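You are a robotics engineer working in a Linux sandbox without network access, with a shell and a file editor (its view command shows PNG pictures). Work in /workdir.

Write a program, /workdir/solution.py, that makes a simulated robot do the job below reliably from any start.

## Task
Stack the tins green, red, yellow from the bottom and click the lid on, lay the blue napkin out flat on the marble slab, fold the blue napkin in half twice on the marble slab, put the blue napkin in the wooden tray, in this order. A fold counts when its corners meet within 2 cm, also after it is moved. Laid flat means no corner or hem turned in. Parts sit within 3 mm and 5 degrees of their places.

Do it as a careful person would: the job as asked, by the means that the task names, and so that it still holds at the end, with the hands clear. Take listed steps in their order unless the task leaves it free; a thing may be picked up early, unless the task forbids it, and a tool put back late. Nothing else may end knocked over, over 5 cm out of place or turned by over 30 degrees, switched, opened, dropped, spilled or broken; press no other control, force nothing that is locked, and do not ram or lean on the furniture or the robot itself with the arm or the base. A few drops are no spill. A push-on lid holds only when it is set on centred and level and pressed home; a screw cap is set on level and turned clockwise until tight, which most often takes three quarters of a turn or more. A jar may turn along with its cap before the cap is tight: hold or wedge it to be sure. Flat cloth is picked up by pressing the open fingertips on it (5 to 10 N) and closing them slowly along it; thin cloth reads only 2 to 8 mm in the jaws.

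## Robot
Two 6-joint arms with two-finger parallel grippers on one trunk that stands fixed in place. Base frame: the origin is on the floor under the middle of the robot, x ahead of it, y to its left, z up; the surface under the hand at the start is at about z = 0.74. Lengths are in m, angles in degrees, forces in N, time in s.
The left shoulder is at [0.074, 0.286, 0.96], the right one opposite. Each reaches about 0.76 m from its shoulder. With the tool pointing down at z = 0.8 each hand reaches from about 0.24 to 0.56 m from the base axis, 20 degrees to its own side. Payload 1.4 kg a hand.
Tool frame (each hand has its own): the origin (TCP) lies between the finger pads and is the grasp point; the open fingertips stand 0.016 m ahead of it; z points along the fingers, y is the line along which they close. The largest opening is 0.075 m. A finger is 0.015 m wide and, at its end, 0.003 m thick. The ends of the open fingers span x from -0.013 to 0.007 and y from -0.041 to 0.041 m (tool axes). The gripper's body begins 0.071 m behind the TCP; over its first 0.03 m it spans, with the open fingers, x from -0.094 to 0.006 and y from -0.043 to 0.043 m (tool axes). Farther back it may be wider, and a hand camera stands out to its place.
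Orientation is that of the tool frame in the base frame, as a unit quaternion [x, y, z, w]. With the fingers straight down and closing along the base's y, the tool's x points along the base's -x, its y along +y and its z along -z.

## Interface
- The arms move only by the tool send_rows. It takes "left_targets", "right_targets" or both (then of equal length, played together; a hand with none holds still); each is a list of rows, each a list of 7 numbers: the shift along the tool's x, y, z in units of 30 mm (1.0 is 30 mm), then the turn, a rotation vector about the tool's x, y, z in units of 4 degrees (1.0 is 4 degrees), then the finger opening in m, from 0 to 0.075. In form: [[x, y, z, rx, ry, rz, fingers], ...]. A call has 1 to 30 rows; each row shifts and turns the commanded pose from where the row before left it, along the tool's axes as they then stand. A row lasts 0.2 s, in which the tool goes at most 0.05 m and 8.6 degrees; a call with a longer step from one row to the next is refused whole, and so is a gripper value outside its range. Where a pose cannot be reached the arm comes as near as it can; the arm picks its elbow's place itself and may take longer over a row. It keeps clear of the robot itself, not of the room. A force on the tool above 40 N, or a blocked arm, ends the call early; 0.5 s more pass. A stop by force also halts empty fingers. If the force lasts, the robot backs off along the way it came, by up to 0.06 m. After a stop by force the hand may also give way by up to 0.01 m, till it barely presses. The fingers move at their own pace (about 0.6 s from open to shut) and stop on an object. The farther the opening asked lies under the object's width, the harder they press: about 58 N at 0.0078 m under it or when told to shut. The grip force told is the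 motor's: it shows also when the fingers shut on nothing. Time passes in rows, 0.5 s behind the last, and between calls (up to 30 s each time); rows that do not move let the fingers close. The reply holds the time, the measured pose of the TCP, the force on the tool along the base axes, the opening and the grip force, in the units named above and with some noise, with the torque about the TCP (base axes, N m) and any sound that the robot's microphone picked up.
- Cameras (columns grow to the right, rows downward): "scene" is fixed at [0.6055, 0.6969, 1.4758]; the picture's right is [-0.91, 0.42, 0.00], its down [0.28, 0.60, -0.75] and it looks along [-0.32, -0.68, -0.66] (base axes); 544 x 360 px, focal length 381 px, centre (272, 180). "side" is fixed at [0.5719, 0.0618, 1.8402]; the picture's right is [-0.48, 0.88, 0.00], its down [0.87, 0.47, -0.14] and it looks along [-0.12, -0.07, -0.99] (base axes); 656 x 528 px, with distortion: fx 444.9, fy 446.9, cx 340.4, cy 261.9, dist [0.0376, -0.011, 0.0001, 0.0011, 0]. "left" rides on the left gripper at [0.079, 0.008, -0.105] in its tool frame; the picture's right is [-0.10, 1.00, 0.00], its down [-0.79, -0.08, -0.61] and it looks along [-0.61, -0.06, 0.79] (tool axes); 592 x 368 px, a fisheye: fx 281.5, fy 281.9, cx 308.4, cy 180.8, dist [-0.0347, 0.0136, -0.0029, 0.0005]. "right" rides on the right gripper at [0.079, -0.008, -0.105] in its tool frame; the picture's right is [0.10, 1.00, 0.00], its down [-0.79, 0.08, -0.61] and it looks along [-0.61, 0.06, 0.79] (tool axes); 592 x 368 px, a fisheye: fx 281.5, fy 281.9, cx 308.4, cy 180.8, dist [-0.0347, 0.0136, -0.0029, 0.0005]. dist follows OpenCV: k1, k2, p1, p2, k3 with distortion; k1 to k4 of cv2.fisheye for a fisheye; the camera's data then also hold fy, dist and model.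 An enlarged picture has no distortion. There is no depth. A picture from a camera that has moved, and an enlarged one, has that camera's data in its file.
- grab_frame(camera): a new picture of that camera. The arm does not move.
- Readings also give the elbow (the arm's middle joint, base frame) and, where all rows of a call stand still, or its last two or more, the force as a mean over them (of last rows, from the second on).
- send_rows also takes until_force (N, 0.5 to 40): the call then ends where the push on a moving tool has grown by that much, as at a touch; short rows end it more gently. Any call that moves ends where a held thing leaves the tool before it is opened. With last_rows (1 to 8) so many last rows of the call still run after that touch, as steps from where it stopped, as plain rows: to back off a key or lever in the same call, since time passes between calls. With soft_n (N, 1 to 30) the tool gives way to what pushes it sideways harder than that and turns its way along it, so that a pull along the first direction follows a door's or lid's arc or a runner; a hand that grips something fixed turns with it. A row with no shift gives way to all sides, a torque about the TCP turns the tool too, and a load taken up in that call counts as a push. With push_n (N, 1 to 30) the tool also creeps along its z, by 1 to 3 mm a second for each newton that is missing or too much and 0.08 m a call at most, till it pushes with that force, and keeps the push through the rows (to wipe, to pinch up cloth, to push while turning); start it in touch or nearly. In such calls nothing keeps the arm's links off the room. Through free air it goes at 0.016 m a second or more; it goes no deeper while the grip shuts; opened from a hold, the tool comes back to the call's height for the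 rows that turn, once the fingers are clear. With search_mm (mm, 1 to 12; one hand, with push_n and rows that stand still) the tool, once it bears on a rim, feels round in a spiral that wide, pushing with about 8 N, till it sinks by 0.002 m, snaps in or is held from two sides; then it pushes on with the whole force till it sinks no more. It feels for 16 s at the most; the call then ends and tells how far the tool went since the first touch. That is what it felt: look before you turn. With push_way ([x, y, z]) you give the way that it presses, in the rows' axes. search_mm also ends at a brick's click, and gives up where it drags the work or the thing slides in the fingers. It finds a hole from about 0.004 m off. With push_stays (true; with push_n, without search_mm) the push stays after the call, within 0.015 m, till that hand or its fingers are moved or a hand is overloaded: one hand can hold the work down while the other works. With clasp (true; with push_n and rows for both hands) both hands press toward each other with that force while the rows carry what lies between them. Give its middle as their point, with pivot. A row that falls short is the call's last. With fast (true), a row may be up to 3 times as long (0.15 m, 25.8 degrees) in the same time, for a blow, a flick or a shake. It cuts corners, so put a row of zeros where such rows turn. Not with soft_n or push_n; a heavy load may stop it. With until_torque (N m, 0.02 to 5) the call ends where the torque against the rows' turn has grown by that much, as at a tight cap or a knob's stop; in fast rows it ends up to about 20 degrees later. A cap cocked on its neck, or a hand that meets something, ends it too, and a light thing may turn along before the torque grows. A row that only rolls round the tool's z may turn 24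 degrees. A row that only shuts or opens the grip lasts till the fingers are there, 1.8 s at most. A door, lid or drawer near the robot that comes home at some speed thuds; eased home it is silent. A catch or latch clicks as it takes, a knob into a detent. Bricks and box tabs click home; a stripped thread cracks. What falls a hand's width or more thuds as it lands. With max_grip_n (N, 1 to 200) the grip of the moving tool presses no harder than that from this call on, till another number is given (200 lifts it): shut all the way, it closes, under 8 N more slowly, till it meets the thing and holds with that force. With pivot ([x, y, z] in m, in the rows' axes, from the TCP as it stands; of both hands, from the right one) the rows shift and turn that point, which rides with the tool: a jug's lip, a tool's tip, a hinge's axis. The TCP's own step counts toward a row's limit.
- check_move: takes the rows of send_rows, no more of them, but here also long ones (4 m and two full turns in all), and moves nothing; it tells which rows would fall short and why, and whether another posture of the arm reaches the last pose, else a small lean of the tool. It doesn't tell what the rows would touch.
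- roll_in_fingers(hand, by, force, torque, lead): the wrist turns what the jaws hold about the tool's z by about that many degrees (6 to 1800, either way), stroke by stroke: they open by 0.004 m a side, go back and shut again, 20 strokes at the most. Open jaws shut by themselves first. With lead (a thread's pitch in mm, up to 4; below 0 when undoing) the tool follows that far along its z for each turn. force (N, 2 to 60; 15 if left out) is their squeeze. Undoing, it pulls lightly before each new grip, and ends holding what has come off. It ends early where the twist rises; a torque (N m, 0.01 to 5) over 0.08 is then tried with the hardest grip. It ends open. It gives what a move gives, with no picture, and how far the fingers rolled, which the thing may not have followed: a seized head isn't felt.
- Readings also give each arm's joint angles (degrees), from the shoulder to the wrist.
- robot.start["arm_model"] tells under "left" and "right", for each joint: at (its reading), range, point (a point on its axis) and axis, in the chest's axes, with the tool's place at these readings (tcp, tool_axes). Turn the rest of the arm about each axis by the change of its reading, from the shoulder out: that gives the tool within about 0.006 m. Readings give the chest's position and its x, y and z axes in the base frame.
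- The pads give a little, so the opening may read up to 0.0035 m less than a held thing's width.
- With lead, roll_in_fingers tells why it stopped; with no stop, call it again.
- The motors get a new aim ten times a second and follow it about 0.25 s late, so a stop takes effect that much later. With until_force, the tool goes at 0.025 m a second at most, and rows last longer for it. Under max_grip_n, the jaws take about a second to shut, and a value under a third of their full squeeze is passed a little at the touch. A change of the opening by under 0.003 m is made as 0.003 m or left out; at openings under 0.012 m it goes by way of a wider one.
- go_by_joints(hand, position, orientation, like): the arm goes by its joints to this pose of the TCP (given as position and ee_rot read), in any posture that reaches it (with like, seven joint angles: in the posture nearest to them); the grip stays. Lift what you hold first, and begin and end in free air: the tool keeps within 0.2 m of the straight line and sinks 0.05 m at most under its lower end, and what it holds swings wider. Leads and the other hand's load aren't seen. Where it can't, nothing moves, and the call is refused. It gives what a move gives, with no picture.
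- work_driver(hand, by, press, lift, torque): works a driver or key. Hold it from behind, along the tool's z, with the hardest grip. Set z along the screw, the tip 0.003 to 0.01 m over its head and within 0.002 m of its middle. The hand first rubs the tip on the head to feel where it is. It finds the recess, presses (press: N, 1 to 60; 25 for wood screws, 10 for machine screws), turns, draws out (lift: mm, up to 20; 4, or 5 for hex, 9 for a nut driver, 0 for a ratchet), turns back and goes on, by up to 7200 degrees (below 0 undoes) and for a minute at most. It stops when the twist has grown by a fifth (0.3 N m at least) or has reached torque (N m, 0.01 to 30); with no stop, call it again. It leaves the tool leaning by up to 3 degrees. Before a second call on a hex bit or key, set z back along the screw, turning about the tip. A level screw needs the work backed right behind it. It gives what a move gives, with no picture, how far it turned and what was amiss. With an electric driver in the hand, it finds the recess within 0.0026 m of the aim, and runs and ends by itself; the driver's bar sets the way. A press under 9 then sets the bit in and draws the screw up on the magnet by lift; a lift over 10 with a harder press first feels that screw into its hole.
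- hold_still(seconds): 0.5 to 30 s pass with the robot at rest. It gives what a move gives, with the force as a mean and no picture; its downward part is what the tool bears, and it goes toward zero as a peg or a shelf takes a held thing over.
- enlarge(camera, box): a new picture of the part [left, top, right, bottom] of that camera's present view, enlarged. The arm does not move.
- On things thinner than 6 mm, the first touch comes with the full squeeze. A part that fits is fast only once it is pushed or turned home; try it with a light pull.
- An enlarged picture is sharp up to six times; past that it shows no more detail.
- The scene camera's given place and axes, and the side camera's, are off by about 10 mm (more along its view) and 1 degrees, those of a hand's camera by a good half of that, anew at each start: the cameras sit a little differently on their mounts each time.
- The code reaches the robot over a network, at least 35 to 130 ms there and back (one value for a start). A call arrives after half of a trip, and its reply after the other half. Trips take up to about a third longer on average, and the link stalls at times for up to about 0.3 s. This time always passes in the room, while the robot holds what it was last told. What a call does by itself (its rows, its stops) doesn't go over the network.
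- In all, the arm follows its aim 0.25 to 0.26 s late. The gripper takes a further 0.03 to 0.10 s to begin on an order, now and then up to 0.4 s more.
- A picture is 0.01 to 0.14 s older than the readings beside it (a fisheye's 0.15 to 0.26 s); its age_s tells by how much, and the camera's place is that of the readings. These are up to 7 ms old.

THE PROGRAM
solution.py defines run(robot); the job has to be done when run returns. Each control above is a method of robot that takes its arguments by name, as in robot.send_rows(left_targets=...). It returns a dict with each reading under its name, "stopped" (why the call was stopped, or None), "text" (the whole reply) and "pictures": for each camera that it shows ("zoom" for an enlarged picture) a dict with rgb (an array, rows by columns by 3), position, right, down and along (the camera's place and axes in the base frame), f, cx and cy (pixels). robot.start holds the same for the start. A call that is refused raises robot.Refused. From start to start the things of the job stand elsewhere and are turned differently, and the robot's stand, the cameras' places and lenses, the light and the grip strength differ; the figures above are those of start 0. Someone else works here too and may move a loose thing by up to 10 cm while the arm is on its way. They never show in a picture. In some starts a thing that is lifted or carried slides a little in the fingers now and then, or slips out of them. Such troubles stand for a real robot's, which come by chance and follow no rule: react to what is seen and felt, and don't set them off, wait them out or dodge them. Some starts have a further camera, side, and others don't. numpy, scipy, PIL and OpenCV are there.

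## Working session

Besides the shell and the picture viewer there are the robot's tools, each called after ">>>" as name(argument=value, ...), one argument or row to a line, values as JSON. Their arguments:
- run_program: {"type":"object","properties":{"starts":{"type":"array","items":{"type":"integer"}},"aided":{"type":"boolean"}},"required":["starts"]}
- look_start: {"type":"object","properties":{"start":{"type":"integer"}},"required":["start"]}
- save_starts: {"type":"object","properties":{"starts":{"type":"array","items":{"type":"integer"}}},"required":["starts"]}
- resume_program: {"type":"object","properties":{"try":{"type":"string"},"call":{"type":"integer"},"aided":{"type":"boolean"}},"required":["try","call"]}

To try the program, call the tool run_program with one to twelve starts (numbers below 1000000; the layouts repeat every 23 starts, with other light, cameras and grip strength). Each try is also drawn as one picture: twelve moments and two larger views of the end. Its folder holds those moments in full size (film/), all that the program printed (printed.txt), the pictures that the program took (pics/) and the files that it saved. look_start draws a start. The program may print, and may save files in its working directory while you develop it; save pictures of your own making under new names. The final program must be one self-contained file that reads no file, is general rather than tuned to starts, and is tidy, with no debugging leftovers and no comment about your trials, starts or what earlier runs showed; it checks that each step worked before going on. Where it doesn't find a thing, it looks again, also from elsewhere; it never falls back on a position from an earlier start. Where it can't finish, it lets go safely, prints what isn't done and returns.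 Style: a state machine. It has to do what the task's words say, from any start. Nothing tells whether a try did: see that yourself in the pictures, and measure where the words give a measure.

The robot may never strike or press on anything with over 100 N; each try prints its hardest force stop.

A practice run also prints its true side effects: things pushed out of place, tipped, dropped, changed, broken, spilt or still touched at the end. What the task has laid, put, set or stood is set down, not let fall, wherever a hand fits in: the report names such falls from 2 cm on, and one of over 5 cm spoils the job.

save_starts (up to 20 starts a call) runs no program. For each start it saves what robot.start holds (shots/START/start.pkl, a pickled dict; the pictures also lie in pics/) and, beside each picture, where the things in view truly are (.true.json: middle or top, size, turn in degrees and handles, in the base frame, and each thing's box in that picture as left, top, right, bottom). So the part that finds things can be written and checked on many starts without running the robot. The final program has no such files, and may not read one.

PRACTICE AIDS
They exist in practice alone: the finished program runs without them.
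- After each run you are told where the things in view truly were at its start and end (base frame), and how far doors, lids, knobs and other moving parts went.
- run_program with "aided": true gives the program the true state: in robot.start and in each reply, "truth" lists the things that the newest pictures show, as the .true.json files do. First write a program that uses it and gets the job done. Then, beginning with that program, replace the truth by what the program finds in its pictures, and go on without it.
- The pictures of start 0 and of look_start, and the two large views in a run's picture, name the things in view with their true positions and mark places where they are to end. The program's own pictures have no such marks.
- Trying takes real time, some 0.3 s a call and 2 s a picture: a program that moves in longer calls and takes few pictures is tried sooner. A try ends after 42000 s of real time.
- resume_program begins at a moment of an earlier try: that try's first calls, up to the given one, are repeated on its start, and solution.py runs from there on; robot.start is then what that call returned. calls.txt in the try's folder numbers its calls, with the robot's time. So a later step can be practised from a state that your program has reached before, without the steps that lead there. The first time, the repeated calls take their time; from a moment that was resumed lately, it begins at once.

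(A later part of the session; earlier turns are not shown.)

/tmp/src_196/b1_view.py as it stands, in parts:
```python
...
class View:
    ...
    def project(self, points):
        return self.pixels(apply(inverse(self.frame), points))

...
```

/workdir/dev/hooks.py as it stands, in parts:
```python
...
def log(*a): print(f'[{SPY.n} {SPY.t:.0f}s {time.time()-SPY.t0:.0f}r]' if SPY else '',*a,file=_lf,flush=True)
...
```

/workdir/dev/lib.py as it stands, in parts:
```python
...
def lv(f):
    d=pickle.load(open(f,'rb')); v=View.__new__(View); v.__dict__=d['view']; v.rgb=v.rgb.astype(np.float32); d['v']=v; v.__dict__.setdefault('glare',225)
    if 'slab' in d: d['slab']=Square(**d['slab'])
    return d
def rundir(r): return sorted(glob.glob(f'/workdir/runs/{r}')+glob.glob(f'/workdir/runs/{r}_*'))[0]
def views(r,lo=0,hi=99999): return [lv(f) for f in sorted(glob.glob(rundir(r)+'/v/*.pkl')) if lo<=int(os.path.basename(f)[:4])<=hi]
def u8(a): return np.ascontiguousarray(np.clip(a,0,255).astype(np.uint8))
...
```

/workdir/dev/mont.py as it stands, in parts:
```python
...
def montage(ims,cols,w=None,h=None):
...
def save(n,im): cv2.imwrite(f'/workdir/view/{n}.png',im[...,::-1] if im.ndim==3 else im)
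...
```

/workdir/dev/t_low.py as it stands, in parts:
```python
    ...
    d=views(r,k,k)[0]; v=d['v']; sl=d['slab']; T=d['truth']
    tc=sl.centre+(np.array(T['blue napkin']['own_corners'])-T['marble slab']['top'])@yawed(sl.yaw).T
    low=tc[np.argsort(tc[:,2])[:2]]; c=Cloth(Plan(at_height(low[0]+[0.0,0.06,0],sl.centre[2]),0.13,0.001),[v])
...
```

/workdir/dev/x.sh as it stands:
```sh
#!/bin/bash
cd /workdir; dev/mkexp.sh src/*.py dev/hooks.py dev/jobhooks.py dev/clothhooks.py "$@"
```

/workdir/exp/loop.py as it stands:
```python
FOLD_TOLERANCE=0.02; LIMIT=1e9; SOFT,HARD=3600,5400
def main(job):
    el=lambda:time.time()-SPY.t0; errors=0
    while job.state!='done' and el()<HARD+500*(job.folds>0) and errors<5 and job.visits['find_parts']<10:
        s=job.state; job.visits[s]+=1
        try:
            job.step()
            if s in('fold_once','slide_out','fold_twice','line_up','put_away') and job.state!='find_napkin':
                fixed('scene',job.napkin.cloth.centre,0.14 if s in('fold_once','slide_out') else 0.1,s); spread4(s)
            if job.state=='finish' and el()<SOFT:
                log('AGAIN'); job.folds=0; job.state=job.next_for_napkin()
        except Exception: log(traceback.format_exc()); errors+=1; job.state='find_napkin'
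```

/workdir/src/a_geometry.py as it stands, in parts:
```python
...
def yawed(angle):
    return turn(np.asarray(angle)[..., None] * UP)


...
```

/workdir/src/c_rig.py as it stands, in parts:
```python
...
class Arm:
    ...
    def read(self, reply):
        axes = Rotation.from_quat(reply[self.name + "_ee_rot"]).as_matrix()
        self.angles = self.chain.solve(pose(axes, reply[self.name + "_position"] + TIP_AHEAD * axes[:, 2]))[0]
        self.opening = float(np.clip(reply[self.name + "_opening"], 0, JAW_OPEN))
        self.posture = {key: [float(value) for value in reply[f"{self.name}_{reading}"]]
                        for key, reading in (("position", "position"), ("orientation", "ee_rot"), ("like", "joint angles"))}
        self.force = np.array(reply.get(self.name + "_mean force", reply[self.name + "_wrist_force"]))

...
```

View /workdir/view/v.png

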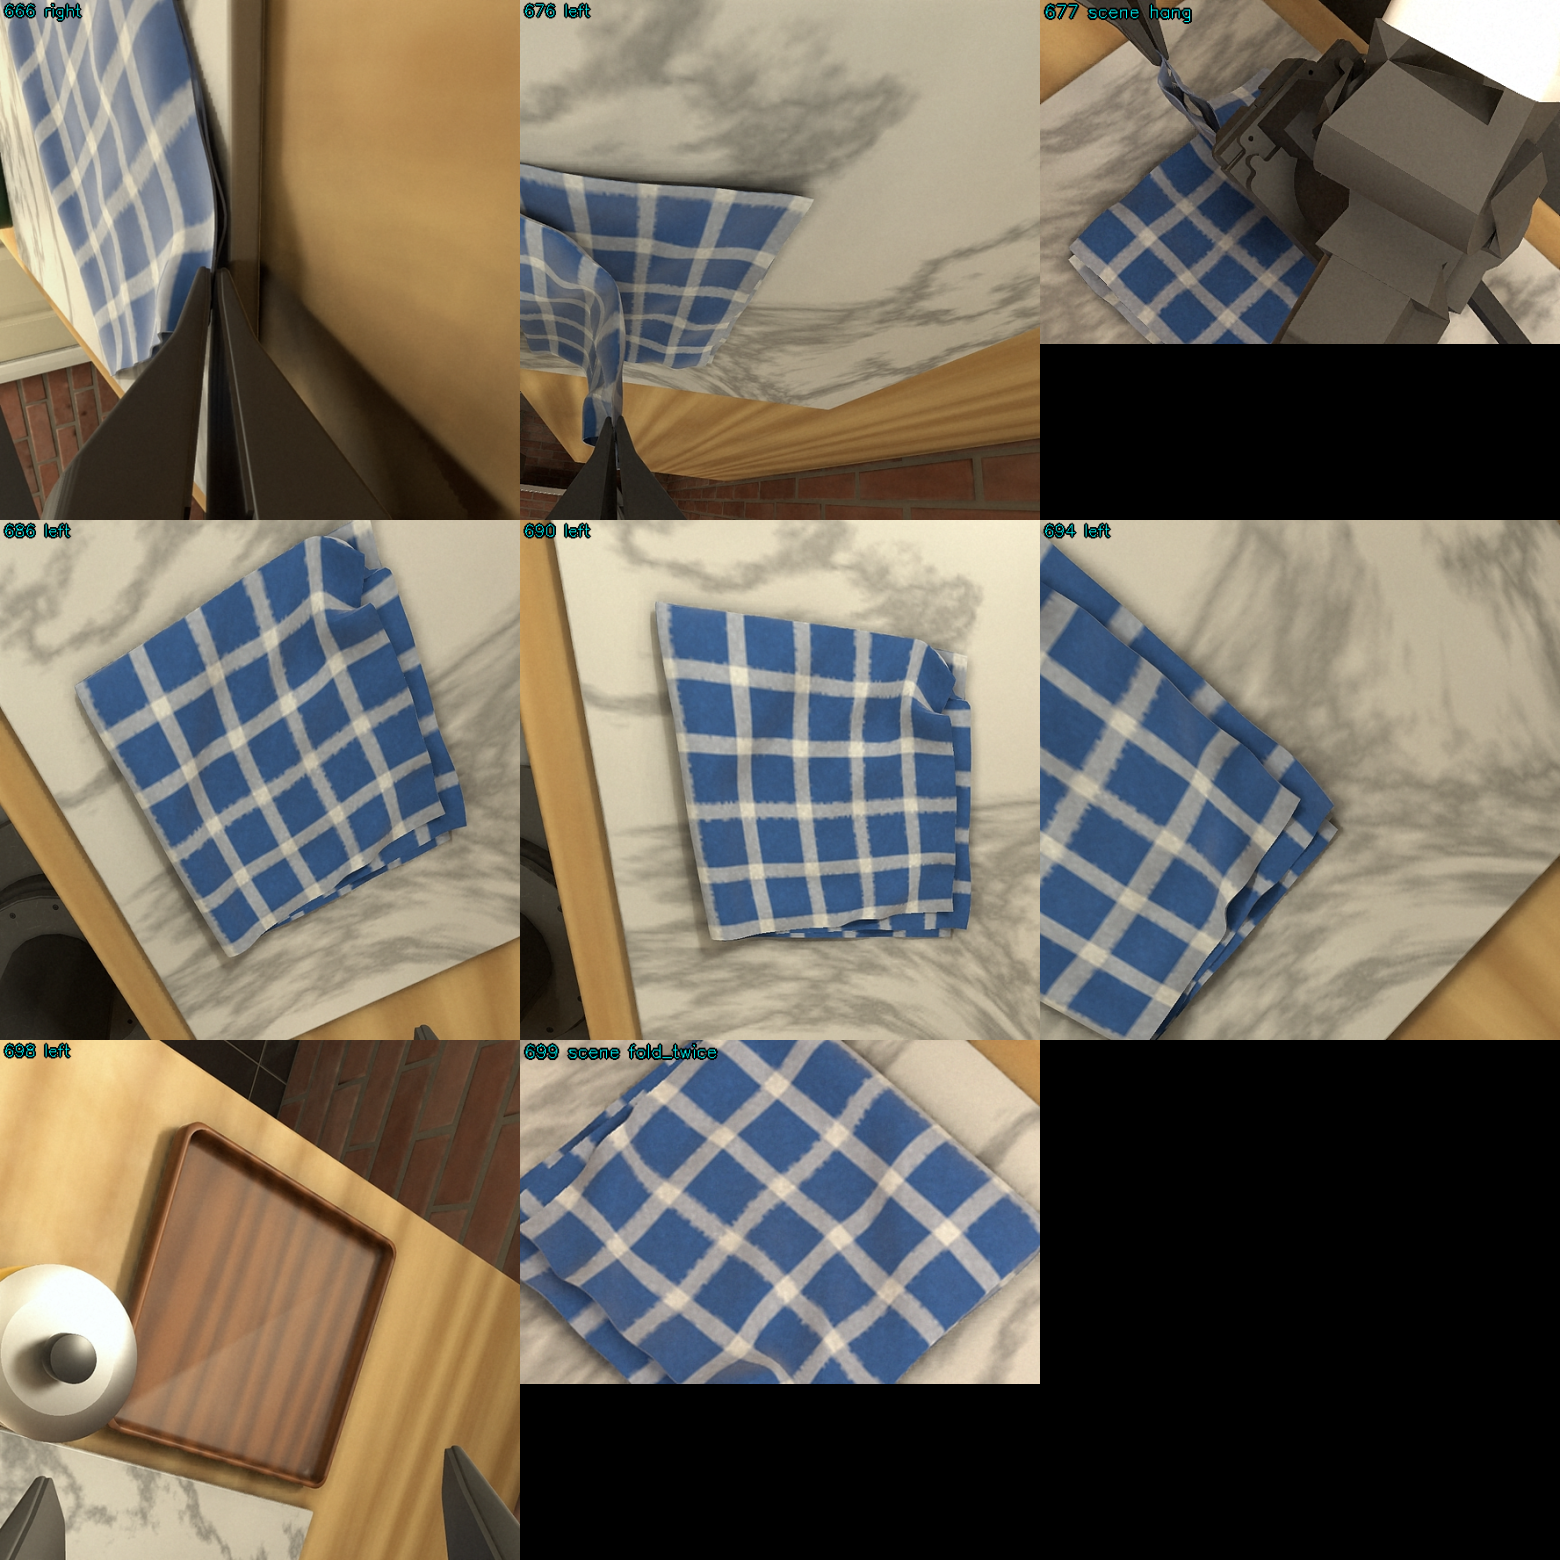

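```bash
cd /workdir && sed -i 's/^FOLD_TOLERANCE=0.02;/FOLD_TOLERANCE=0.024;/' exp/loop.py && dev/x.sh exp/common.py exp/loop.py; df -h /workdir | tail -1
```

```text
/dev/vda        252G   40G   42G  49% /
```

>>> run_program(
  starts=[65,66,69,71,73,74,76,78,80,81,86,87],
  aided=true,
)

```text
start 65: the program ran to its end; ended at 2073 s after 1303 calls; force stops 0; side effects: none; picture: runs/221_start65/film.png
truly, at the start (base frame, m): green tiffin tin middle [0.305, 0.286, 0.763], turned -65.0 degrees; red tiffin tin middle [0.314, -0.191, 0.763], turned -94.0 degrees; yellow tiffin tin middle [0.301, 0.412, 0.763], turned -100.0 degrees; tiffin lid middle [0.418, -0.315, 0.754], turned 118.0 degrees; blue napkin middle [0.578, -0.245, 0.765], its own corners [[0.585, -0.218, 0.741], [0.664, -0.288, 0.742], [0.629, -0.214, 0.753], [0.497, -0.205, 0.742]], 16% lying open; marble slab top [0.46, 0.04, 0.75], turned -90.0 degrees; lunch tray top [0.495, 0.361, 0.745], turned -93.0 degrees; wooden tray middle [0.495, 0.361, 0.751], turned -93.0 degrees
truly, at the end (base frame, m): green tiffin tin middle [0.305, 0.286, 0.763], turned -65.0 degrees; red tiffin tin middle [0.306, 0.286, 0.803], turned -84.0 degrees; yellow tiffin tin middle [0.307, 0.287, 0.843], turned -99.0 degrees; tiffin lid middle [0.307, 0.287, 0.874], turned -99.0 degrees; blue napkin middle [0.452, 0.032, 0.752], its own corners [[0.288, 0.178, 0.761], [0.31, -0.133, 0.751], [0.609, -0.113, 0.751], [0.587, 0.175, 0.751]], 95% lying open; marble slab top [0.46, 0.04, 0.75], turned -90.0 degrees; lunch tray top [0.495, 0.361, 0.745], turned -93.0 degrees; wooden tray middle [0.495, 0.361, 0.751], turned -93.0 degrees

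start 66: the program ran to its end; ended at 2087 s after 1294 calls; force stops 0; side effects: none; picture: runs/221_start66/film.png
truly, at the start (base frame, m): green tiffin tin middle [0.391, 0.264, 0.763], turned -160.0 degrees; red tiffin tin middle [0.431, -0.243, 0.763], turned 177.0 degrees; yellow tiffin tin middle [0.387, 0.417, 0.763], turned 16.0 degrees; tiffin lid middle [0.453, -0.357, 0.754], turned 98.0 degrees; blue napkin middle [0.627, -0.312, 0.761], its own corners [[0.616, -0.296, 0.741], [0.724, -0.296, 0.741], [0.639, -0.253, 0.741], [0.496, -0.283, 0.744]], 19% lying open; marble slab top [0.51, -0.01, 0.75], turned -90.0 degrees; lunch tray top [0.577, 0.303, 0.745], turned -88.0 degrees; wooden tray middle [0.577, 0.303, 0.751], turned -88.0 degrees
truly, at the end (base frame, m): green tiffin tin middle [0.393, 0.264, 0.763], turned -161.0 degrees; red tiffin tin middle [0.394, 0.264, 0.803], turned -44.0 degrees; yellow tiffin tin middle [0.393, 0.264, 0.843], turned 13.0 degrees; tiffin lid middle [0.393, 0.264, 0.874], turned -169.0 degrees; blue napkin middle [0.52, -0.04, 0.752], its own corners [[0.374, 0.126, 0.752], [0.679, 0.087, 0.766], [0.665, -0.204, 0.755], [0.391, -0.157, 0.777]], 94% lying open; marble slab top [0.51, -0.01, 0.75], turned -90.0 degrees; lunch tray top [0.577, 0.303, 0.745], turned -88.0 degrees

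start 69: the program ran to its end; ended at 2021 s after 1370 calls; force stops 0; side effects: none; picture: runs/221_start69/film.png
truly, at the start (base frame, m): green tiffin tin middle [0.337, 0.206, 0.763], turned 160.0 degrees; red tiffin tin middle [0.405, -0.297, 0.763], turned -81.0 degrees; yellow tiffin tin middle [0.341, 0.346, 0.763], turned -42.0 degrees; tiffin lid middle [0.407, -0.416, 0.754], turned 176.0 degrees; blue napkin middle [0.556, -0.423, 0.765], its own corners [[0.573, -0.392, 0.741], [0.646, -0.455, 0.744], [0.631, -0.39, 0.747], [0.474, -0.369, 0.741]], 16% lying open; marble slab top [0.46, -0.06, 0.75], turned -90.0 degrees; lunch tray top [0.535, 0.251, 0.745], turned -89.0 degrees; wooden tray middle [0.535, 0.251, 0.751], turned -89.0 degrees
truly, at the end (base frame, m): green tiffin tin middle [0.337, 0.206, 0.763], turned 159.0 degrees; red tiffin tin middle [0.338, 0.207, 0.803], turned 15.0 degrees; yellow tiffin tin middle [0.338, 0.207, 0.843], turned -43.0 degrees; tiffin lid middle [0.338, 0.207, 0.874], turned -112.0 degrees; blue napkin middle [0.373, -0.397, 0.756], its own corners [[0.431, -0.437, 0.757], [0.404, -0.489, 0.741], [0.407, -0.273, 0.747], [0.396, -0.394, 0.743]], 24% lying open; marble slab top [0.46, -0.06, 0.75], turned -90.0 degrees; lunch tray top [0.535, 0.251, 0.745], turned -89.0 degrees

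start 71: the program ran to its end; ended at 1937 s after 1315 calls; force stops 0; side effects: none; picture: runs/221_start71/film.png
truly, at the start (base frame, m): green tiffin tin middle [0.255, 0.22, 0.763], turned -70.0 degrees; red tiffin tin middle [0.269, -0.24, 0.763], turned -93.0 degrees; yellow tiffin tin middle [0.295, 0.35, 0.763], turned 24.0 degrees; tiffin lid middle [0.378, -0.393, 0.754], turned 108.0 degrees; blue napkin middle [0.535, -0.304, 0.763], its own corners [[0.539, -0.291, 0.741], [0.62, -0.354, 0.741], [0.563, -0.262, 0.741], [0.437, -0.247, 0.742]], 16% lying open; marble slab top [0.41, -0.01, 0.75], turned -90.0 degrees; lunch tray top [0.484, 0.3, 0.745], turned -90.0 degrees; wooden tray middle [0.484, 0.3, 0.751], turned -90.0 degrees
truly, at the end (base frame, m): green tiffin tin middle [0.252, 0.22, 0.763], turned -70.0 degrees; red tiffin tin middle [0.252, 0.22, 0.803], turned -91.0 degrees; yellow tiffin tin middle [0.252, 0.22, 0.843], turned 34.0 degrees; tiffin lid middle [0.252, 0.22, 0.874], turned 178.0 degrees; blue napkin middle [0.571, -0.107, 0.759], its own corners [[0.671, -0.067, 0.741], [0.533, -0.062, 0.755], [0.389, -0.169, 0.751], [0.617, -0.125, 0.741]], 34% lying open; marble slab top [0.41, -0.01, 0.75], turned -90.0 degrees; lunch tray top [0.484, 0.3, 0.745], turned -90.0 degrees; wooden tray middle [0.484, 0.3, 0.751], turned -90.0 degrees

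start 73: the program ran to its end; ended at 1994 s after 1256 calls; force stops 0; side effects: none; picture: runs/221_start73/film.png
truly, at the start (base frame, m): green tiffin tin middle [0.297, 0.412, 0.763], turned 11.0 degrees; red tiffin tin middle [0.221, -0.09, 0.763], turned -88.0 degrees; yellow tiffin tin middle [0.266, 0.525, 0.763], turned 1.0 degrees; tiffin lid middle [0.248, -0.215, 0.754], turned 120.0 degrees; blue napkin middle [0.47, -0.148, 0.764], its own corners [[0.456, -0.117, 0.741], [0.556, -0.129, 0.741], [0.475, -0.093, 0.743], [0.381, -0.144, 0.748]], 15% lying open; marble slab top [0.36, 0.14, 0.75], turned -90.0 degrees; lunch tray top [0.509, 0.459, 0.745], turned -96.0 degrees; wooden tray middle [0.509, 0.459, 0.751], turned -96.0 degrees
truly, at the end (base frame, m): green tiffin tin middle [0.298, 0.412, 0.763], turned 11.0 degrees; red tiffin tin middle [0.298, 0.412, 0.803], turned -19.0 degrees; yellow tiffin tin middle [0.299, 0.412, 0.843], turned 1.0 degrees; tiffin lid middle [0.299, 0.412, 0.874], turned 152.0 degrees; blue napkin middle [0.468, 0.193, 0.755], its own corners [[0.385, 0.137, 0.751], [0.388, 0.14, 0.751], [0.4, 0.148, 0.762], [0.408, 0.14, 0.758]], 23% lying open; marble slab top [0.36, 0.14, 0.75], turned -90.0 degrees; lunch tray top [0.509, 0.459, 0.745], turned -96.0 degrees

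start 74: the program ran to its end; ended at 1873 s after 1211 calls; force stops 0; side effects: lunch napkin is still touched; picture: runs/221_start74/film.png
truly, at the start (base frame, m): green tiffin tin middle [0.27, 0.437, 0.763], turned 123.0 degrees; red tiffin tin middle [0.344, -0.074, 0.763], turned -98.0 degrees; yellow tiffin tin middle [0.278, 0.566, 0.763], turned -89.0 degrees; tiffin lid middle [0.375, -0.193, 0.754], turned -13.0 degrees; blue napkin middle [0.513, -0.114, 0.762], its own corners [[0.524, -0.086, 0.741], [0.611, -0.138, 0.744], [0.543, -0.067, 0.755], [0.422, -0.077, 0.741]], 18% lying open; marble slab top [0.41, 0.19, 0.75], turned -90.0 degrees; lunch tray top [0.51, 0.513, 0.745], turned -84.0 degrees; wooden tray middle [0.51, 0.513, 0.751], turned -84.0 degrees
truly, at the end (base frame, m): green tiffin tin middle [0.272, 0.437, 0.763], turned 126.0 degrees; red tiffin tin middle [0.271, 0.437, 0.803], turned -14.0 degrees; yellow tiffin tin middle [0.272, 0.437, 0.843], turned -89.0 degrees; tiffin lid middle [0.272, 0.437, 0.874], turned 127.0 degrees; blue napkin middle [0.36, -0.23, 0.758], its own corners [[0.341, -0.068, 0.743], [0.392, -0.104, 0.741], [0.346, -0.243, 0.762], [0.376, -0.313, 0.748]], 24% lying open; marble slab top [0.41, 0.19, 0.75], turned -90.0 degrees; lunch tray top [0.51, 0.513, 0.745], turned -84.0 degrees

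start 76: the program ran to its end; ended at 2202 s after 1397 calls; force stops 0; side effects: none; picture: runs/221_start76/film.png
truly, at the start (base frame, m): green tiffin tin middle [0.336, 0.523, 0.763], turned 39.0 degrees; red tiffin tin middle [0.386, 0.044, 0.763], turned -122.0 degrees; yellow tiffin tin middle [0.346, 0.654, 0.763], turned -77.0 degrees; tiffin lid middle [0.442, -0.085, 0.754], turned 172.0 degrees; blue napkin middle [0.638, 0.003, 0.763], its own corners [[0.634, 0.024, 0.741], [0.712, -0.054, 0.741], [0.673, 0.046, 0.741], [0.528, 0.056, 0.742]], 17% lying open; marble slab top [0.46, 0.29, 0.75], turned -90.0 degrees; lunch tray top [0.53, 0.602, 0.745], turned -90.0 degrees
truly, at the end (base frame, m): green tiffin tin middle [0.335, 0.522, 0.763], turned 41.0 degrees; red tiffin tin middle [0.335, 0.523, 0.803], turned -48.0 degrees; yellow tiffin tin middle [0.334, 0.523, 0.843], turned -72.0 degrees; tiffin lid middle [0.334, 0.523, 0.874], turned -116.0 degrees; blue napkin middle [0.453, 0.288, 0.753], its own corners [[0.615, 0.162, 0.765], [0.31, 0.14, 0.751], [0.294, 0.431, 0.753], [0.521, 0.4, 0.751]], 86% lying open; marble slab top [0.46, 0.29, 0.75], turned -90.0 degrees; lunch tray top [0.53, 0.602, 0.745], turned -90.0 degrees

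start 78: the program ran to its end; ended at 2375 s after 1567 calls; force stops 0; side effects: none; picture: runs/221_start78/film.png
truly, at the start (base frame, m): green tiffin tin middle [0.247, 0.169, 0.763], turned -90.0 degrees; red tiffin tin middle [0.252, -0.31, 0.763], turned -76.0 degrees; yellow tiffin tin middle [0.269, 0.29, 0.763], turned 128.0 degrees; tiffin lid middle [0.21, -0.449, 0.754], turned -61.0 degrees; blue napkin middle [0.487, -0.407, 0.765], its own corners [[0.482, -0.379, 0.741], [0.581, -0.429, 0.741], [0.509, -0.363, 0.752], [0.408, -0.371, 0.741]], 16% lying open; marble slab top [0.36, -0.06, 0.75], turned -90.0 degrees; lunch tray top [0.497, 0.27, 0.745], turned -90.0 degrees; wooden tray middle [0.497, 0.27, 0.751], turned -90.0 degrees
truly, at the end (base frame, m): green tiffin tin middle [0.26, 0.186, 0.763], turned -50.0 degrees; red tiffin tin middle [0.26, 0.187, 0.803], turned 25.0 degrees; yellow tiffin tin middle [0.26, 0.186, 0.843], turned 169.0 degrees; tiffin lid middle [0.26, 0.186, 0.874], turned 71.0 degrees; blue napkin middle [0.357, -0.059, 0.752], its own corners [[0.506, 0.085, 0.766], [0.2, 0.091, 0.751], [0.204, -0.215, 0.751], [0.501, -0.201, 0.769]], 94% lying open; marble slab top [0.36, -0.06, 0.75], turned -90.0 degrees; lunch tray top [0.5, 0.277, 0.745], turned -91.0 degrees; wooden tray middle [0.5, 0.277, 0.751], turned -91.0 degrees

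start 80: the program ran to its end; ended at 2156 s after 1411 calls; force stops 0; side effects: lunch napkin is still touched; picture: runs/221_start80/film.png
truly, at the start (base frame, m): green tiffin tin middle [0.204, 0.473, 0.763], turned -143.0 degrees; red tiffin tin middle [0.229, 0.002, 0.763], turned -90.0 degrees; yellow tiffin tin middle [0.226, 0.633, 0.763], turned -52.0 degrees; tiffin lid middle [0.257, -0.121, 0.754], turned 158.0 degrees; blue napkin middle [0.496, -0.026, 0.765], its own corners [[0.506, 0.001, 0.741], [0.571, -0.073, 0.741], [0.549, 0.01, 0.747], [0.41, -0.006, 0.741]], 17% lying open; marble slab top [0.36, 0.24, 0.75], turned -90.0 degrees; lunch tray top [0.44, 0.571, 0.745], turned -89.0 degrees; wooden tray middle [0.44, 0.571, 0.751], turned -89.0 degrees
truly, at the end (base frame, m): green tiffin tin middle [0.204, 0.473, 0.763], turned -143.0 degrees; red tiffin tin middle [0.204, 0.474, 0.803], turned -21.0 degrees; yellow tiffin tin middle [0.204, 0.475, 0.843], turned -52.0 degrees; tiffin lid middle [0.204, 0.475, 0.874], turned -118.0 degrees; blue napkin middle [0.364, -0.206, 0.752], its own corners [[0.418, -0.093, 0.751], [0.396, -0.082, 0.741], [0.354, -0.139, 0.746], [0.346, -0.298, 0.775]], 38% lying open; marble slab top [0.36, 0.24, 0.75], turned -90.0 degrees; lunch tray top [0.44, 0.571, 0.745], turned -89.0 degrees

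start 81: the program ran to its end; ended at 1912 s after 1116 calls; force stops 0; side effects: none; picture: runs/221_start81/film.png
truly, at the start (base frame, m): green tiffin tin middle [0.26, 0.551, 0.763], turned -24.0 degrees; red tiffin tin middle [0.317, 0.032, 0.763], turned 156.0 degrees; yellow tiffin tin middle [0.288, 0.695, 0.763], turned 36.0 degrees; tiffin lid middle [0.317, -0.096, 0.754], turned -175.0 degrees; blue napkin middle [0.559, -0.014, 0.765], its own corners [[0.563, 0.01, 0.741], [0.651, -0.032, 0.743], [0.579, 0.042, 0.743], [0.472, -0.009, 0.745]], 16% lying open; marble slab top [0.41, 0.29, 0.75], turned -90.0 degrees; lunch tray top [0.482, 0.605, 0.745], turned -93.0 degrees; wooden tray middle [0.482, 0.605, 0.751], turned -93.0 degrees
truly, at the end (base frame, m): green tiffin tin middle [0.26, 0.551, 0.763], turned -23.0 degrees; red tiffin tin middle [0.261, 0.552, 0.803], turned -131.0 degrees; yellow tiffin tin middle [0.261, 0.552, 0.843], turned 38.0 degrees; tiffin lid middle [0.261, 0.552, 0.874], turned -94.0 degrees; blue napkin middle [0.41, 0.284, 0.752], its own corners [[0.567, 0.131, 0.76], [0.554, 0.43, 0.751], [0.249, 0.438, 0.754], [0.264, 0.134, 0.751]], 94% lying open; marble slab top [0.41, 0.29, 0.75], turned -90.0 degrees; lunch tray top [0.482, 0.605, 0.745], turned -93.0 degrees

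start 86: the program ran to its end; ended at 1779 s after 1155 calls; force stops 0; side effects: none; picture: runs/221_start86/film.png
truly, at the start (base frame, m): green tiffin tin middle [0.399, 0.152, 0.763], turned -108.0 degrees; red tiffin tin middle [0.382, -0.341, 0.763], turned -87.0 degrees; yellow tiffin tin middle [0.355, 0.289, 0.763], turned -124.0 degrees; tiffin lid middle [0.452, -0.467, 0.754], turned 94.0 degrees; blue napkin middle [0.628, -0.393, 0.762], its own corners [[0.625, -0.359, 0.741], [0.715, -0.406, 0.741], [0.668, -0.347, 0.76], [0.572, -0.343, 0.741]], 15% lying open; marble slab top [0.51, -0.11, 0.75], turned -90.0 degrees; lunch tray top [0.606, 0.217, 0.745], turned -86.0 degrees; wooden tray middle [0.606, 0.217, 0.751], turned -86.0 degrees
truly, at the end (base frame, m): green tiffin tin middle [0.399, 0.152, 0.763], turned -108.0 degrees; red tiffin tin middle [0.4, 0.152, 0.803], turned -75.0 degrees; yellow tiffin tin middle [0.401, 0.152, 0.843], turned -126.0 degrees; tiffin lid middle [0.401, 0.152, 0.874], turned 163.0 degrees; blue napkin middle [0.592, 0.204, 0.749], its own corners [[0.512, 0.141, 0.75], [0.511, 0.142, 0.747], [0.514, 0.135, 0.752], [0.52, 0.139, 0.753]], 24% lying open; marble slab top [0.51, -0.11, 0.75], turned -90.0 degrees; lunch tray top [0.606, 0.217, 0.745], turned -86.0 degrees

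start 87: the program ran to its end; ended at 1891 s after 1178 calls; force stops 0; side effects: lunch napkin is still touched; picture: runs/221_start87/film.png
truly, at the start (base frame, m): green tiffin tin middle [0.232, 0.295, 0.763], turned -96.0 degrees; red tiffin tin middle [0.221, -0.193, 0.763], turned -179.0 degrees; yellow tiffin tin middle [0.234, 0.445, 0.763], turned -97.0 degrees; tiffin lid middle [0.317, -0.34, 0.754], turned 124.0 degrees; blue napkin middle [0.504, -0.268, 0.762], its own corners [[0.514, -0.252, 0.741], [0.584, -0.333, 0.741], [0.559, -0.217, 0.741], [0.412, -0.189, 0.759]], 18% lying open; marble slab top [0.36, 0.04, 0.75], turned -90.0 degrees; lunch tray top [0.44, 0.366, 0.745], turned -91.0 degrees; wooden tray middle [0.44, 0.366, 0.751], turned -91.0 degrees
truly, at the end (base frame, m): green tiffin tin middle [0.229, 0.3, 0.763], turned -96.0 degrees; red tiffin tin middle [0.228, 0.301, 0.803], turned -164.0 degrees; yellow tiffin tin middle [0.229, 0.301, 0.843], turned -110.0 degrees; tiffin lid middle [0.229, 0.301, 0.874], turned -140.0 degrees; blue napkin middle [0.355, -0.218, 0.752], its own corners [[0.343, -0.264, 0.742], [0.4, -0.054, 0.751], [0.384, -0.08, 0.758], [0.349, -0.349, 0.744]], 39% lying open; marble slab top [0.36, 0.04, 0.75], turned -90.0 degrees; lunch tray top [0.44, 0.366, 0.745], turned -91.0 degrees
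```

```bash
cd /workdir/dev; cat seq.py; python3 seq.py 221
```

```text
import sys,glob,re,os
AB=dict(find_parts='P',move_part='',find_napkin='n',draw_out='D',stretch='',lay_flat='L',scrape='sc',sweep='sw',centre='c',fold_once='F1',fold_twice='F2',line_up='li',put_away='PA',tuck_in='tu',finish='FIN',done='DONE',fetch='fe',calibrate='cal')
for d in sorted(glob.glob(f'/workdir/runs/{sys.argv[1]}*')):
    o=[]; last=''
    for l in open(d+'/log.txt'):
        m=re.match(r'\[(\d+) (\d+)s (\d+)r\] (.*)',l)
        if not m: continue
        n,s,r,t=m.groups(); last=f'{s}s {r}r'
        if t.startswith('STATE'):
            a=AB.get(t.split()[-1],t.split()[-1])
            if a: o.append(a+(n if len(sys.argv)>2 else ''))
        elif t.startswith('SETBACK'): o.append('!'+re.sub(r"['\"]\) \[.*",'',t)[-22:]+'!')
        elif 'Traceback' in t: o.append('CRASH')
    print(os.path.basename(d),last,' '.join(o))
221_start65 2073s 5419r P n D !napkin is not in sight! n D L F1 slide_out slide_out slide_out F2 D L sc smooth F1 slide_out slide_out slide_out F2 li PA FIN n D L slide_to_board smooth F1 slide_out slide_out slide_out F2 D sc slide_to_board sw sc
221_start66 2087s 5454r P n D D L !up between the fingers! n L sc sw sc sw sc smooth smooth smooth smooth F1 slide_out slide_out F2 D D D L sc sw sc D L L D L sc
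221_start69 2021s 5459r P !es not sit in the hand! P n D L sc sw sc sw smooth smooth slide_to_mat F1 slide_out slide_out F2 li PA FIN !annot be reached there! n D !annot be reached there! n fe n D D !up between the fingers! n D L sc slide_to_board sw sc sw smooth smooth slide_to_mat F1 slide_out slide_out F2 D D D !napkin is not in sight! n
221_start71 1937s 5449r P n D D D L sc smooth smooth slide_to_mat F1 slide_out slide_out F2 li PA FIN n D !s now the measured one! n D D !me up in a clean ridge! n D L sc sw smooth F1 slide_out slide_out F2 !s now the measured one! n slide_out slide_out F2 D L !ipped from the fingers! n
221_start73 1994s 5773r P !es not sit in the hand! P n D D L slide_to_board smooth F1 slide_out slide_out F2 D D L smooth F1 slide_out slide_out F2 D D D L sc sw smooth F1 slide_out slide_out F2 li n D
221_start74 1872s 5608r P n D L sc sw sc F1 slide_out slide_out slide_out F2 D !napkin is not in sight! n D L sc sw sc sw sc F1 slide_out slide_out F2 D D D !napkin is not in sight! n D !s now the measured one! n D D !s now the measured one! n D D
221_start76 2202s 5456r P n D L sc F1 !ipped from the fingers! n D L L sc sw sc sw sc D L sc sw sc sw sc slide_to_board L sc sw sc sw sc D L sc sw sc sw sc L sc sw sc sw sc slide_to_board D L sc
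221_start78 2374s 5448r P !rt is not where it was! P !s now the measured one! P n D D L sc smooth sw sc smooth smooth smooth !annot be reached there! n slide_to_mat sw sc L sc sw sc slide_to_board slide_to_mat F1 slide_out slide_out F2 D D D L smooth sc sw sc smooth F1 D L sc F1
221_start80 2156s 5496r P n D L sc F1 slide_out slide_out F2 D D L sc sw sc slide_to_board sw sc smooth smooth smooth L smooth smooth smooth smooth slide_to_mat F1 !me up in a clean ridge! n sc sw sc slide_to_mat sw sc F1 slide_out slide_out F2 li PA fe n D !napkin is not in sight! n D
221_start81 1912s 5400r P n D D D L L D L !up between the fingers! n D L L D D D L sc slide_to_board sw sc slide_to_board sw sc slide_to_board L sc slide_to_board sw sc slide_to_board sw sc slide_to_board
221_start86 1779s 4474r P !s now the measured one! P n D !annot be reached there! n D L slide_to_board sc smooth F1 slide_out slide_out slide_out F2 D D D D L sc sw sc smooth smooth F1 slide_out slide_out F2 li PA FIN DONE
221_start87 1891s 5427r P n D !up between the fingers! n D D D D D !e way for the left arm! n D L sc sw slide_to_board sc sw slide_to_mat F1 D L L D L smooth sc sw smooth !annot be reached there! n smooth !annot be reached there! n smooth !annot be reached there! n slide_to_mat sc F1 D D
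```

```bash
cd /workdir && grep -h "SETBACK\|Error" runs/221_*/log.txt | cut -d']' -f2- | cut -c1-150 | sort | uniq -c | sort -rn | head -40
```

```text
      5  SETBACK draw_out Setback('the napkin is not in sight') ['draw_out', 'draw_out', 'observe', '__init__']
      4  SETBACK smooth Setback('the napkin cannot be reached there') ['smooth', 'smooth', 'pull_apart', 'touch']
      2  SETBACK lay_flat Setback('the cloth did not come up between the fingers') ['lay_flat', 'lay_flat', 'take_near_hem', '_pn', 'pinch']
      2  SETBACK draw_out Setback('the napkin cannot be reached there') ['draw_out', 'draw_out', 'take_corner', 'touch']
      2  SETBACK draw_out Setback('the cloth did not come up between the fingers') ['draw_out', 'draw_out', 'take_corner', '_pn', 'pinch']
      1  SETBACK stretch Setback('the napkin cannot be reached there') ['stretch', 'stretch', '_pn', 'pinch', 'touch']
      1  SETBACK stretch Setback('no free way for the left arm') ['stretch', 'stretch', '_pn', 'pinch', 'touch', 'travel']
      1  SETBACK move_part Setback('the red part is not where it was') ['move_part', 'move_next', 'pick_up', 'refind']
      1  SETBACK move_part Setback('the red part does not sit in the hand') ['move_part', 'move_next', 'lower', 'check_grip']
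      1  SETBACK move_part Setback('the lid part does not sit in the hand') ['move_part', 'move_next', 'pick_up', 'check_grip']
      1  SETBACK move_part Setback('stopped in row 12 (left hand): the held thing left the tool; the commanded pose is now the measured one') ['move_part', 'm
      1  SETBACK move_part Setback('stopped in row 10 (right hand): the held thing left the tool; the commanded pose is now the measured one') ['move_part', '
      1  SETBACK lay_flat Setback('the napkin slipped from the fingers') ['lay_flat', 'lay_flat', 'carry', 'check_hold']
      1  SETBACK fold_twice Setback('stopped in row 7 (right hand): the held thing left the tool; the commanded pose is now the measured one') ['fold_twice', 
      1  SETBACK fold_once Setback('the napkin slipped from the fingers') ['fold_once', '_fold1', 'fold_once', 'carry', 'check_hold']
      1  SETBACK fold_once Setback('the cloth did not come up in a clean ridge') ['fold_once', '_fold1', 'fold_once', 'take_middle_line', '_gn', 'gather']
      1  SETBACK draw_out Setback('the cloth did not come up in a clean ridge') ['draw_out', 'draw_out', 'take_corner', '_gn', 'gather']
      1  SETBACK draw_out Setback('stopped in row 3 (right hand): the held thing left the tool; the commanded pose is now the measured one') ['draw_out', 'dra
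      1  SETBACK draw_out Setback('stopped in row 14 (right hand): the held thing left the tool; the commanded pose is now the measured one') ['draw_out', 'dr
      1  SETBACK draw_out Setback('stopped in row 1 (right hand): the held thing left the tool; the commanded pose is now the measured one') ['draw_out', 'dra
```

```bash
cd /workdir && for d in runs/221_*; do echo == $d; grep -h "NOTE result\|SPREAD fold_twice\|SPREAD put\|RESULT fold_twice\|RESULT put\|NOTE in hand\|NOTE lower" $d/log.txt | sed -E 's/^\[([0-9]+) [^]]*\]/\1/; s/NOTE //; s/, /,/g; s/ sides.*//' | cut -c1-140; done
```

```text
== runs/221_start65
433 result left [14,-4,-1] right [3,-7,0] top 15 est 2
523 in hand 15 [[0,-9,-3],[3,1,-16]] 0.0016 [2,18,5]
536 lower [0,3,0] [[-4,17,12],[5,25,13]] [179.  89.]
550   RESULT fold_twice inf
551 SPREAD fold_twice [10,16,21] [[471,-61,2],[462,-65,1],[479,-70,13],[336,70,16]] top 28
723 result left [3,0,3] right [1,-8,9] top 18 est 5
806 in hand 18 [[-1,0,4],[-1,0,-18]] 0.0018 [3,17,6]
819 lower [3,19,0] [[-2,5,11],[0,9,10]] [-175.   95.]
835   RESULT fold_twice 9.0
840 SPREAD fold_twice [5,9,24,5,21,21] [[471,-59,3],[468,-61,6],[467,-64,10],[450,-52,11]] top 19
875   RESULT put_away 6.0
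880 SPREAD put_away [4,5,21,2,18,19] [[421,284,-3],[420,286,0],[418,286,1],[429,301,6]] top 12
1095 result left [24,-1,4] right [-7,6,2] top 24 est 2
1172 in hand 18 [[-4,0,1],[-4,1,-5]] 0.0018 [4,15,5]
1186 lower [2,7,0] [[5,10,3],[-4,-17,8]] [176.  86.]
1202   RESULT fold_twice 26.0
1203 SPREAD fold_twice [32,28,33,29,23,12] [[465,-96,9],[475,-67,1],[448,-74,8],[455,-65,13]] top 36
== runs/221_start66
798 result left [3,28,-1] right [0,-2,0] top 15 est 3
850 in hand 21 [[2,-1,-13],[4,-1,-17]] 0.0022 [5,17,7]
864 lower [-11,2,0] [[9,5,2],[-19,10,3]] [169.  79.]
878   RESULT fold_twice inf
879 SPREAD fold_twice [27,83,18,56,43,97] [[512,-130,1],[485,-125,2],[432,-110,12],[528,-122,2]] top 34
== runs/221_start69
664 result left [2,-3,9] right [0,-5,0] top 18 est 3
720 in hand 16 [[3,1,-5],[-5,1,-12]] 0.0018 [3,17,7]
734 lower [2,13,0] [[3,7,3],[-2,4,11]] [180.  90.]
748   RESULT fold_twice 17.0
753 SPREAD fold_twice [11,15,17,25,27,13] [[468,-164,11],[475,-161,3],[454,-164,16],[461,-160,26]] top 26
795   RESULT put_away 20.0
800 SPREAD put_away [10,17,4,27,12,16] [[459,173,5],[463,165,0],[456,189,11],[462,175,6]] top 18
1191 result left [-2,-1,1] right [7,1,0] top 21 est 1
1243 in hand 18 [[5,2,-13],[-2,2,-17]] 0.0019 [4,16,5]
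1257 lower [7,18,0] [[-2,-3,1],[-4,-1,2]] [-178.   92.]
1271   RESULT fold_twice inf
1272 SPREAD fold_twice [14,25,3,22,16,27] [[467,-170,1],[472,-164,13],[491,-165,1],[465,-172,1]] top 19
== runs/221_start71
683 result left [-1,7,1] right [3,1,0] top 20 est 1
735 in hand 20 [[5,-3,-15],[2,-3,-16]] 0.0019 [5,18,8]
747 lower [-3,7,0] [[-1,8,3],[-4,8,1]] [-179.   91.]
769   RESULT fold_twice 8.0
774 SPREAD fold_twice [9,9,4,6,8,6] [[458,-118,1],[461,-120,9],[465,-122,5],[462,-119,1]] top 33
819   RESULT put_away 15.0
824 SPREAD put_away [18,14,3,26,19,12] [[420,213,-4],[413,221,10],[422,199,-1],[419,210,-4]] top 22
1103 result left [2,0,3] right [4,-2,15] top 20 est 4
1156 in hand 16 [[6,-4,-8],[4,-3,-23]] 0.0046 [3,15,4]
1226 in hand 17 [[1,-4,-14],[6,-3,-15]] 0.005 [5,15,3]
1239 lower [-1,20,0] [[-1,-17,1],[-4,-19,4]] [179.  89.]
1253   RESULT fold_twice inf
1254 SPREAD fold_twice [47,43,18,5,41,39] [[492,-99,1],[461,-134,5],[463,-131,1],[478,-97,12]] top 30
== runs/221_start73
497 result left [3,7,3] right [1,4,1] top 15 est 4
559 in hand 20 [[4,-3,-3],[-1,-2,-17]] 0.0021 [5,19,9]
573 lower [-5,29,0] [[-4,-4,6],[1,-7,9]] [179.  89.]
587   RESULT fold_twice inf
588 SPREAD fold_twice [50,67,7,21,46,62] [[450,33,11],[406,56,15],[388,58,5],[446,35,5]] top 27
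774 result left [5,0,3] right [1,3,0] top 17 est 4
835 in hand 19 [[-6,-2,-15],[-8,-1,-17]] 0.0021 [5,17,8]
848 lower [0,4,0] [[2,6,10],[4,11,6]] [-179.   91.]
862   RESULT fold_twice inf
863 SPREAD fold_twice [34,26,5,11,37,29] [[463,24,8],[446,30,37],[447,24,28],[464,28,5]] top 42
1140 result left [3,5,0] right [-5,21,16] top 20 est 4
1204 in hand 18 [[-4,-1,7],[1,-2,-15]] 0.0018 [6,17,10]
1216 lower [5,27,0] [[-1,0,1],[-3,3,1]] [-175.   95.]
1234   RESULT fold_twice 17.0
1239 SPREAD fold_twice [4,22,21,19,17,8] [[467,40,1],[465,44,1],[458,54,15],[461,59,9]] top 32
== runs/221_start74
485 result left [4,-4,0] right [5,-3,1] top 16 est 3
569 in hand 17 [[-3,1,2],[-3,-3,-22]] 0.0016 [6,15,5]
582 lower [5,8,0] [[0,7,2],[-9,-1,1]] [-180.   90.]
600   RESULT fold_twice 13.0
601 SPREAD fold_twice [24,17,11] [[485,67,2],[461,67,1],[469,74,1],[369,231,13]] top 35
863 result left [1,3,1] right [-10,11,9] top 12 est 4
923 in hand 15 [[-2,-4,-8],[-1,-3,-18]] 0.002 [6,18,5]
935 lower [-7,10,0] [[0,-2,2],[-3,-2,1]] [-179.   91.]
953   RESULT fold_twice 46.0
954 SPREAD fold_twice [40,38,13,3,52,50] [[494,87,5],[456,74,1],[459,74,1],[504,95,1]] top 23
== runs/221_start76
== runs/221_start78
1043 result left [11,5,-2] right [-12,2,9] top 29 est 15
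1096 in hand 19 [[8,-1,-7],[0,-1,-14]] 0.0016 [5,16,7]
1110 lower [-1,2,0] [[-3,14,12],[-3,22,16]] [178.  88.]
1124   RESULT fold_twice 8.0
1125 SPREAD fold_twice [14,14,7,20,10,19] [[462,-172,7],[470,-168,18],[462,-185,12],[466,-167,9]] top 32
1467 result left [-7,-20,16] right [-15,13,16] top 21 est 9999
== runs/221_start80
423 result left [2,4,2] right [-1,5,9] top 12 est 2
482 in hand 16 [[-1,-1,-15],[2,-1,-15]] 0.0019 [5,17,8]
496 lower [5,23,0] [[-2,-24,1],[-1,-28,3]] [-180.   90.]
514   RESULT fold_twice inf
515 SPREAD fold_twice [5,36,43,33,40,23] [[472,112,3],[470,116,1],[475,145,17],[490,151,1]] top 22
1207 result left [17,8,2] right [-4,3,1] top 13 est 9
1259 in hand 17 [[0,-1,-11],[-1,-1,-13]] 0.0019 [5,16,7]
1273 lower [8,-8,0] [[-5,3,8],[-10,19,7]] [180.  90.]
1287   RESULT fold_twice 7.0
1292 SPREAD fold_twice [8,5,17,6,15,16] [[467,110,7],[469,116,12],[464,112,11],[461,126,5]] top 18
1327   RESULT put_away inf
1328 SPREAD put_away [10,27,14,32,9,27] [[369,478,3],[378,478,8],[361,503,-2],[381,485,3]] top 16
== runs/221_start81
== runs/221_start86
566 result left [10,-4,0] right [-2,-3,13] top 15 est 7
634 in hand 15 [[8,-1,-6],[-3,-2,-12]] 0.0025 [4,16,6]
648 lower [5,7,0] [[-7,-2,1],[-1,8,1]] [177.  87.]
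662   RESULT fold_twice inf
663 SPREAD fold_twice [32,20,78,13,58,63] [[535,-217,8],[510,-235,1],[518,-225,1],[457,-215,14]] top 29
1025 result left [0,-1,8] right [2,10,-4] top 23 est 7
1075 in hand 19 [[-5,-1,-11],[3,-2,-16]] 0.0018 [3,16,8]
1089 lower [-6,41,0] [[-2,-5,5],[-4,-4,13]] [-177.   93.]
1104   RESULT fold_twice 11.0
1109 SPREAD fold_twice [5,11,8,14,11,3] [[511,-196,7],[510,-197,2],[512,-186,11],[511,-189,10]] top 29
1148   RESULT put_away 2.0
1153 SPREAD put_away [3,7,9,9,11,7] [[512,141,0],[511,142,-3],[514,135,2],[520,139,3]] top 16
== runs/221_start87
747 result left [3,25,-9] right [-6,13,18] top 34 est 9999
1115 result left [-7,-8,17] right [10,0,14] top 30 est 9999
```

```bash
cd /workdir/dev && cat mont.py | head -40; cat > f2.py <<'E'
from lib import *
import re
# usage: f2.py RUN lo hi  : per fold_twice: before, in hand, lower view, after
rows=[]
for d in sorted(glob.glob(f'/workdir/runs/{sys.argv[1]}*')):
    L=open(d+'/log.txt').read().splitlines(); ns=sorted(int(os.path.basename(f)[:4]) for f in glob.glob(d+'/v/*.pkl')); cur=None
    for l in L:
        m=re.match(r'\[(\d+) ',l)
        if not m: continue
        n=int(m.group(1))
        if 'NOTE in hand' in l: cur=[max(k for k in ns if k<n),min(k for k in ns if k>n)]
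        if 'NOTE lower' in l and cur: cur.append(n)
        if 'RESULT fold_twice' in l and cur: rows.append((d,cur+[n])); cur=None
lo,hi=int(sys.argv[2]),int(sys.argv[3]); ims=[]
for d,ks in rows[lo:hi]:
    for j,k in enumerate(ks):
        x=lv(f'{d}/v/{k:04d}.pkl'); v=x['v']; sl=x['slab']; T=x['truth']
        tc=sl.centre+(np.array(T['blue napkin']['own_corners'])-T['marble slab']['top'])@yawed(sl.yaw).T
        im=u8(v.rgb)
        for i,p in enumerate(v.project(tc)): cv2.circle(im,tuple(np.clip(p,-99,9999).astype(int).tolist()),4,[(255,0,0),(0,255,0),(255,255,0),(255,0,255)][i],-1)
        cv2.putText(im,f'{d[-2:]}@{k}',(5,30),0,1,(0,255,255),2); ims.append(im)
print(len(rows)); save('v',montage(ims,4,400,400))
E
python3 f2.py 221 0 5
```

```text
import pickle,cv2,numpy as np,sys
def load(s): return pickle.load(open(f'/workdir/shots/{s}/start.pkl','rb'))
def montage(ims,cols,w=None,h=None):
    w=w or max(i.shape[1] for i in ims); h=h or max(i.shape[0] for i in ims)
    rows=(len(ims)+cols-1)//cols
    M=np.zeros((rows*h,cols*w,3),np.uint8)
    for k,i in enumerate(ims):
        if i.ndim==2: i=np.dstack([i]*3)
        s=min(w/i.shape[1],h/i.shape[0])
        if s!=1: i=cv2.resize(i,(int(i.shape[1]*s),int(i.shape[0]*s)),interpolation=cv2.INTER_AREA if s<1 else cv2.INTER_CUBIC)
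        M[k//cols*h:k//cols*h+i.shape[0],k%cols*w:k%cols*w+i.shape[1]]=i
    return M
def save(n,im): cv2.imwrite(f'/workdir/view/{n}.png',im[...,::-1] if im.ndim==3 else im)
def label(im,t):
    im=np.ascontiguousarray(im).copy(); cv2.putText(im,str(t),(4,18),0,0.6,(0,0,0),3); cv2.putText(im,str(t),(4,18),0,0.6,(0,255,255),1); return im
if __name__=='__main__':
    save('scenes',montage([label(load(s)['pictures']['scene']['rgb'],s) for s in range(20)],4,480,318))
    print([s for s in range(40) if 'side' not in load(s)['pictures']])
    save('sides',montage([label(load(s)['pictures']['side']['rgb'],s) for s in range(22) if 'side' in load(s)['pictures']][:16],4,480,386))Traceback (most recent call last):
  File "/workdir/dev/f2.py", line 17, in <module>
    x=lv(f'{d}/v/{k:04d}.pkl'); v=x['v']; sl=x['slab']; T=x['truth']
                                             ~^^^^^^^^
KeyError: 'slab'
```

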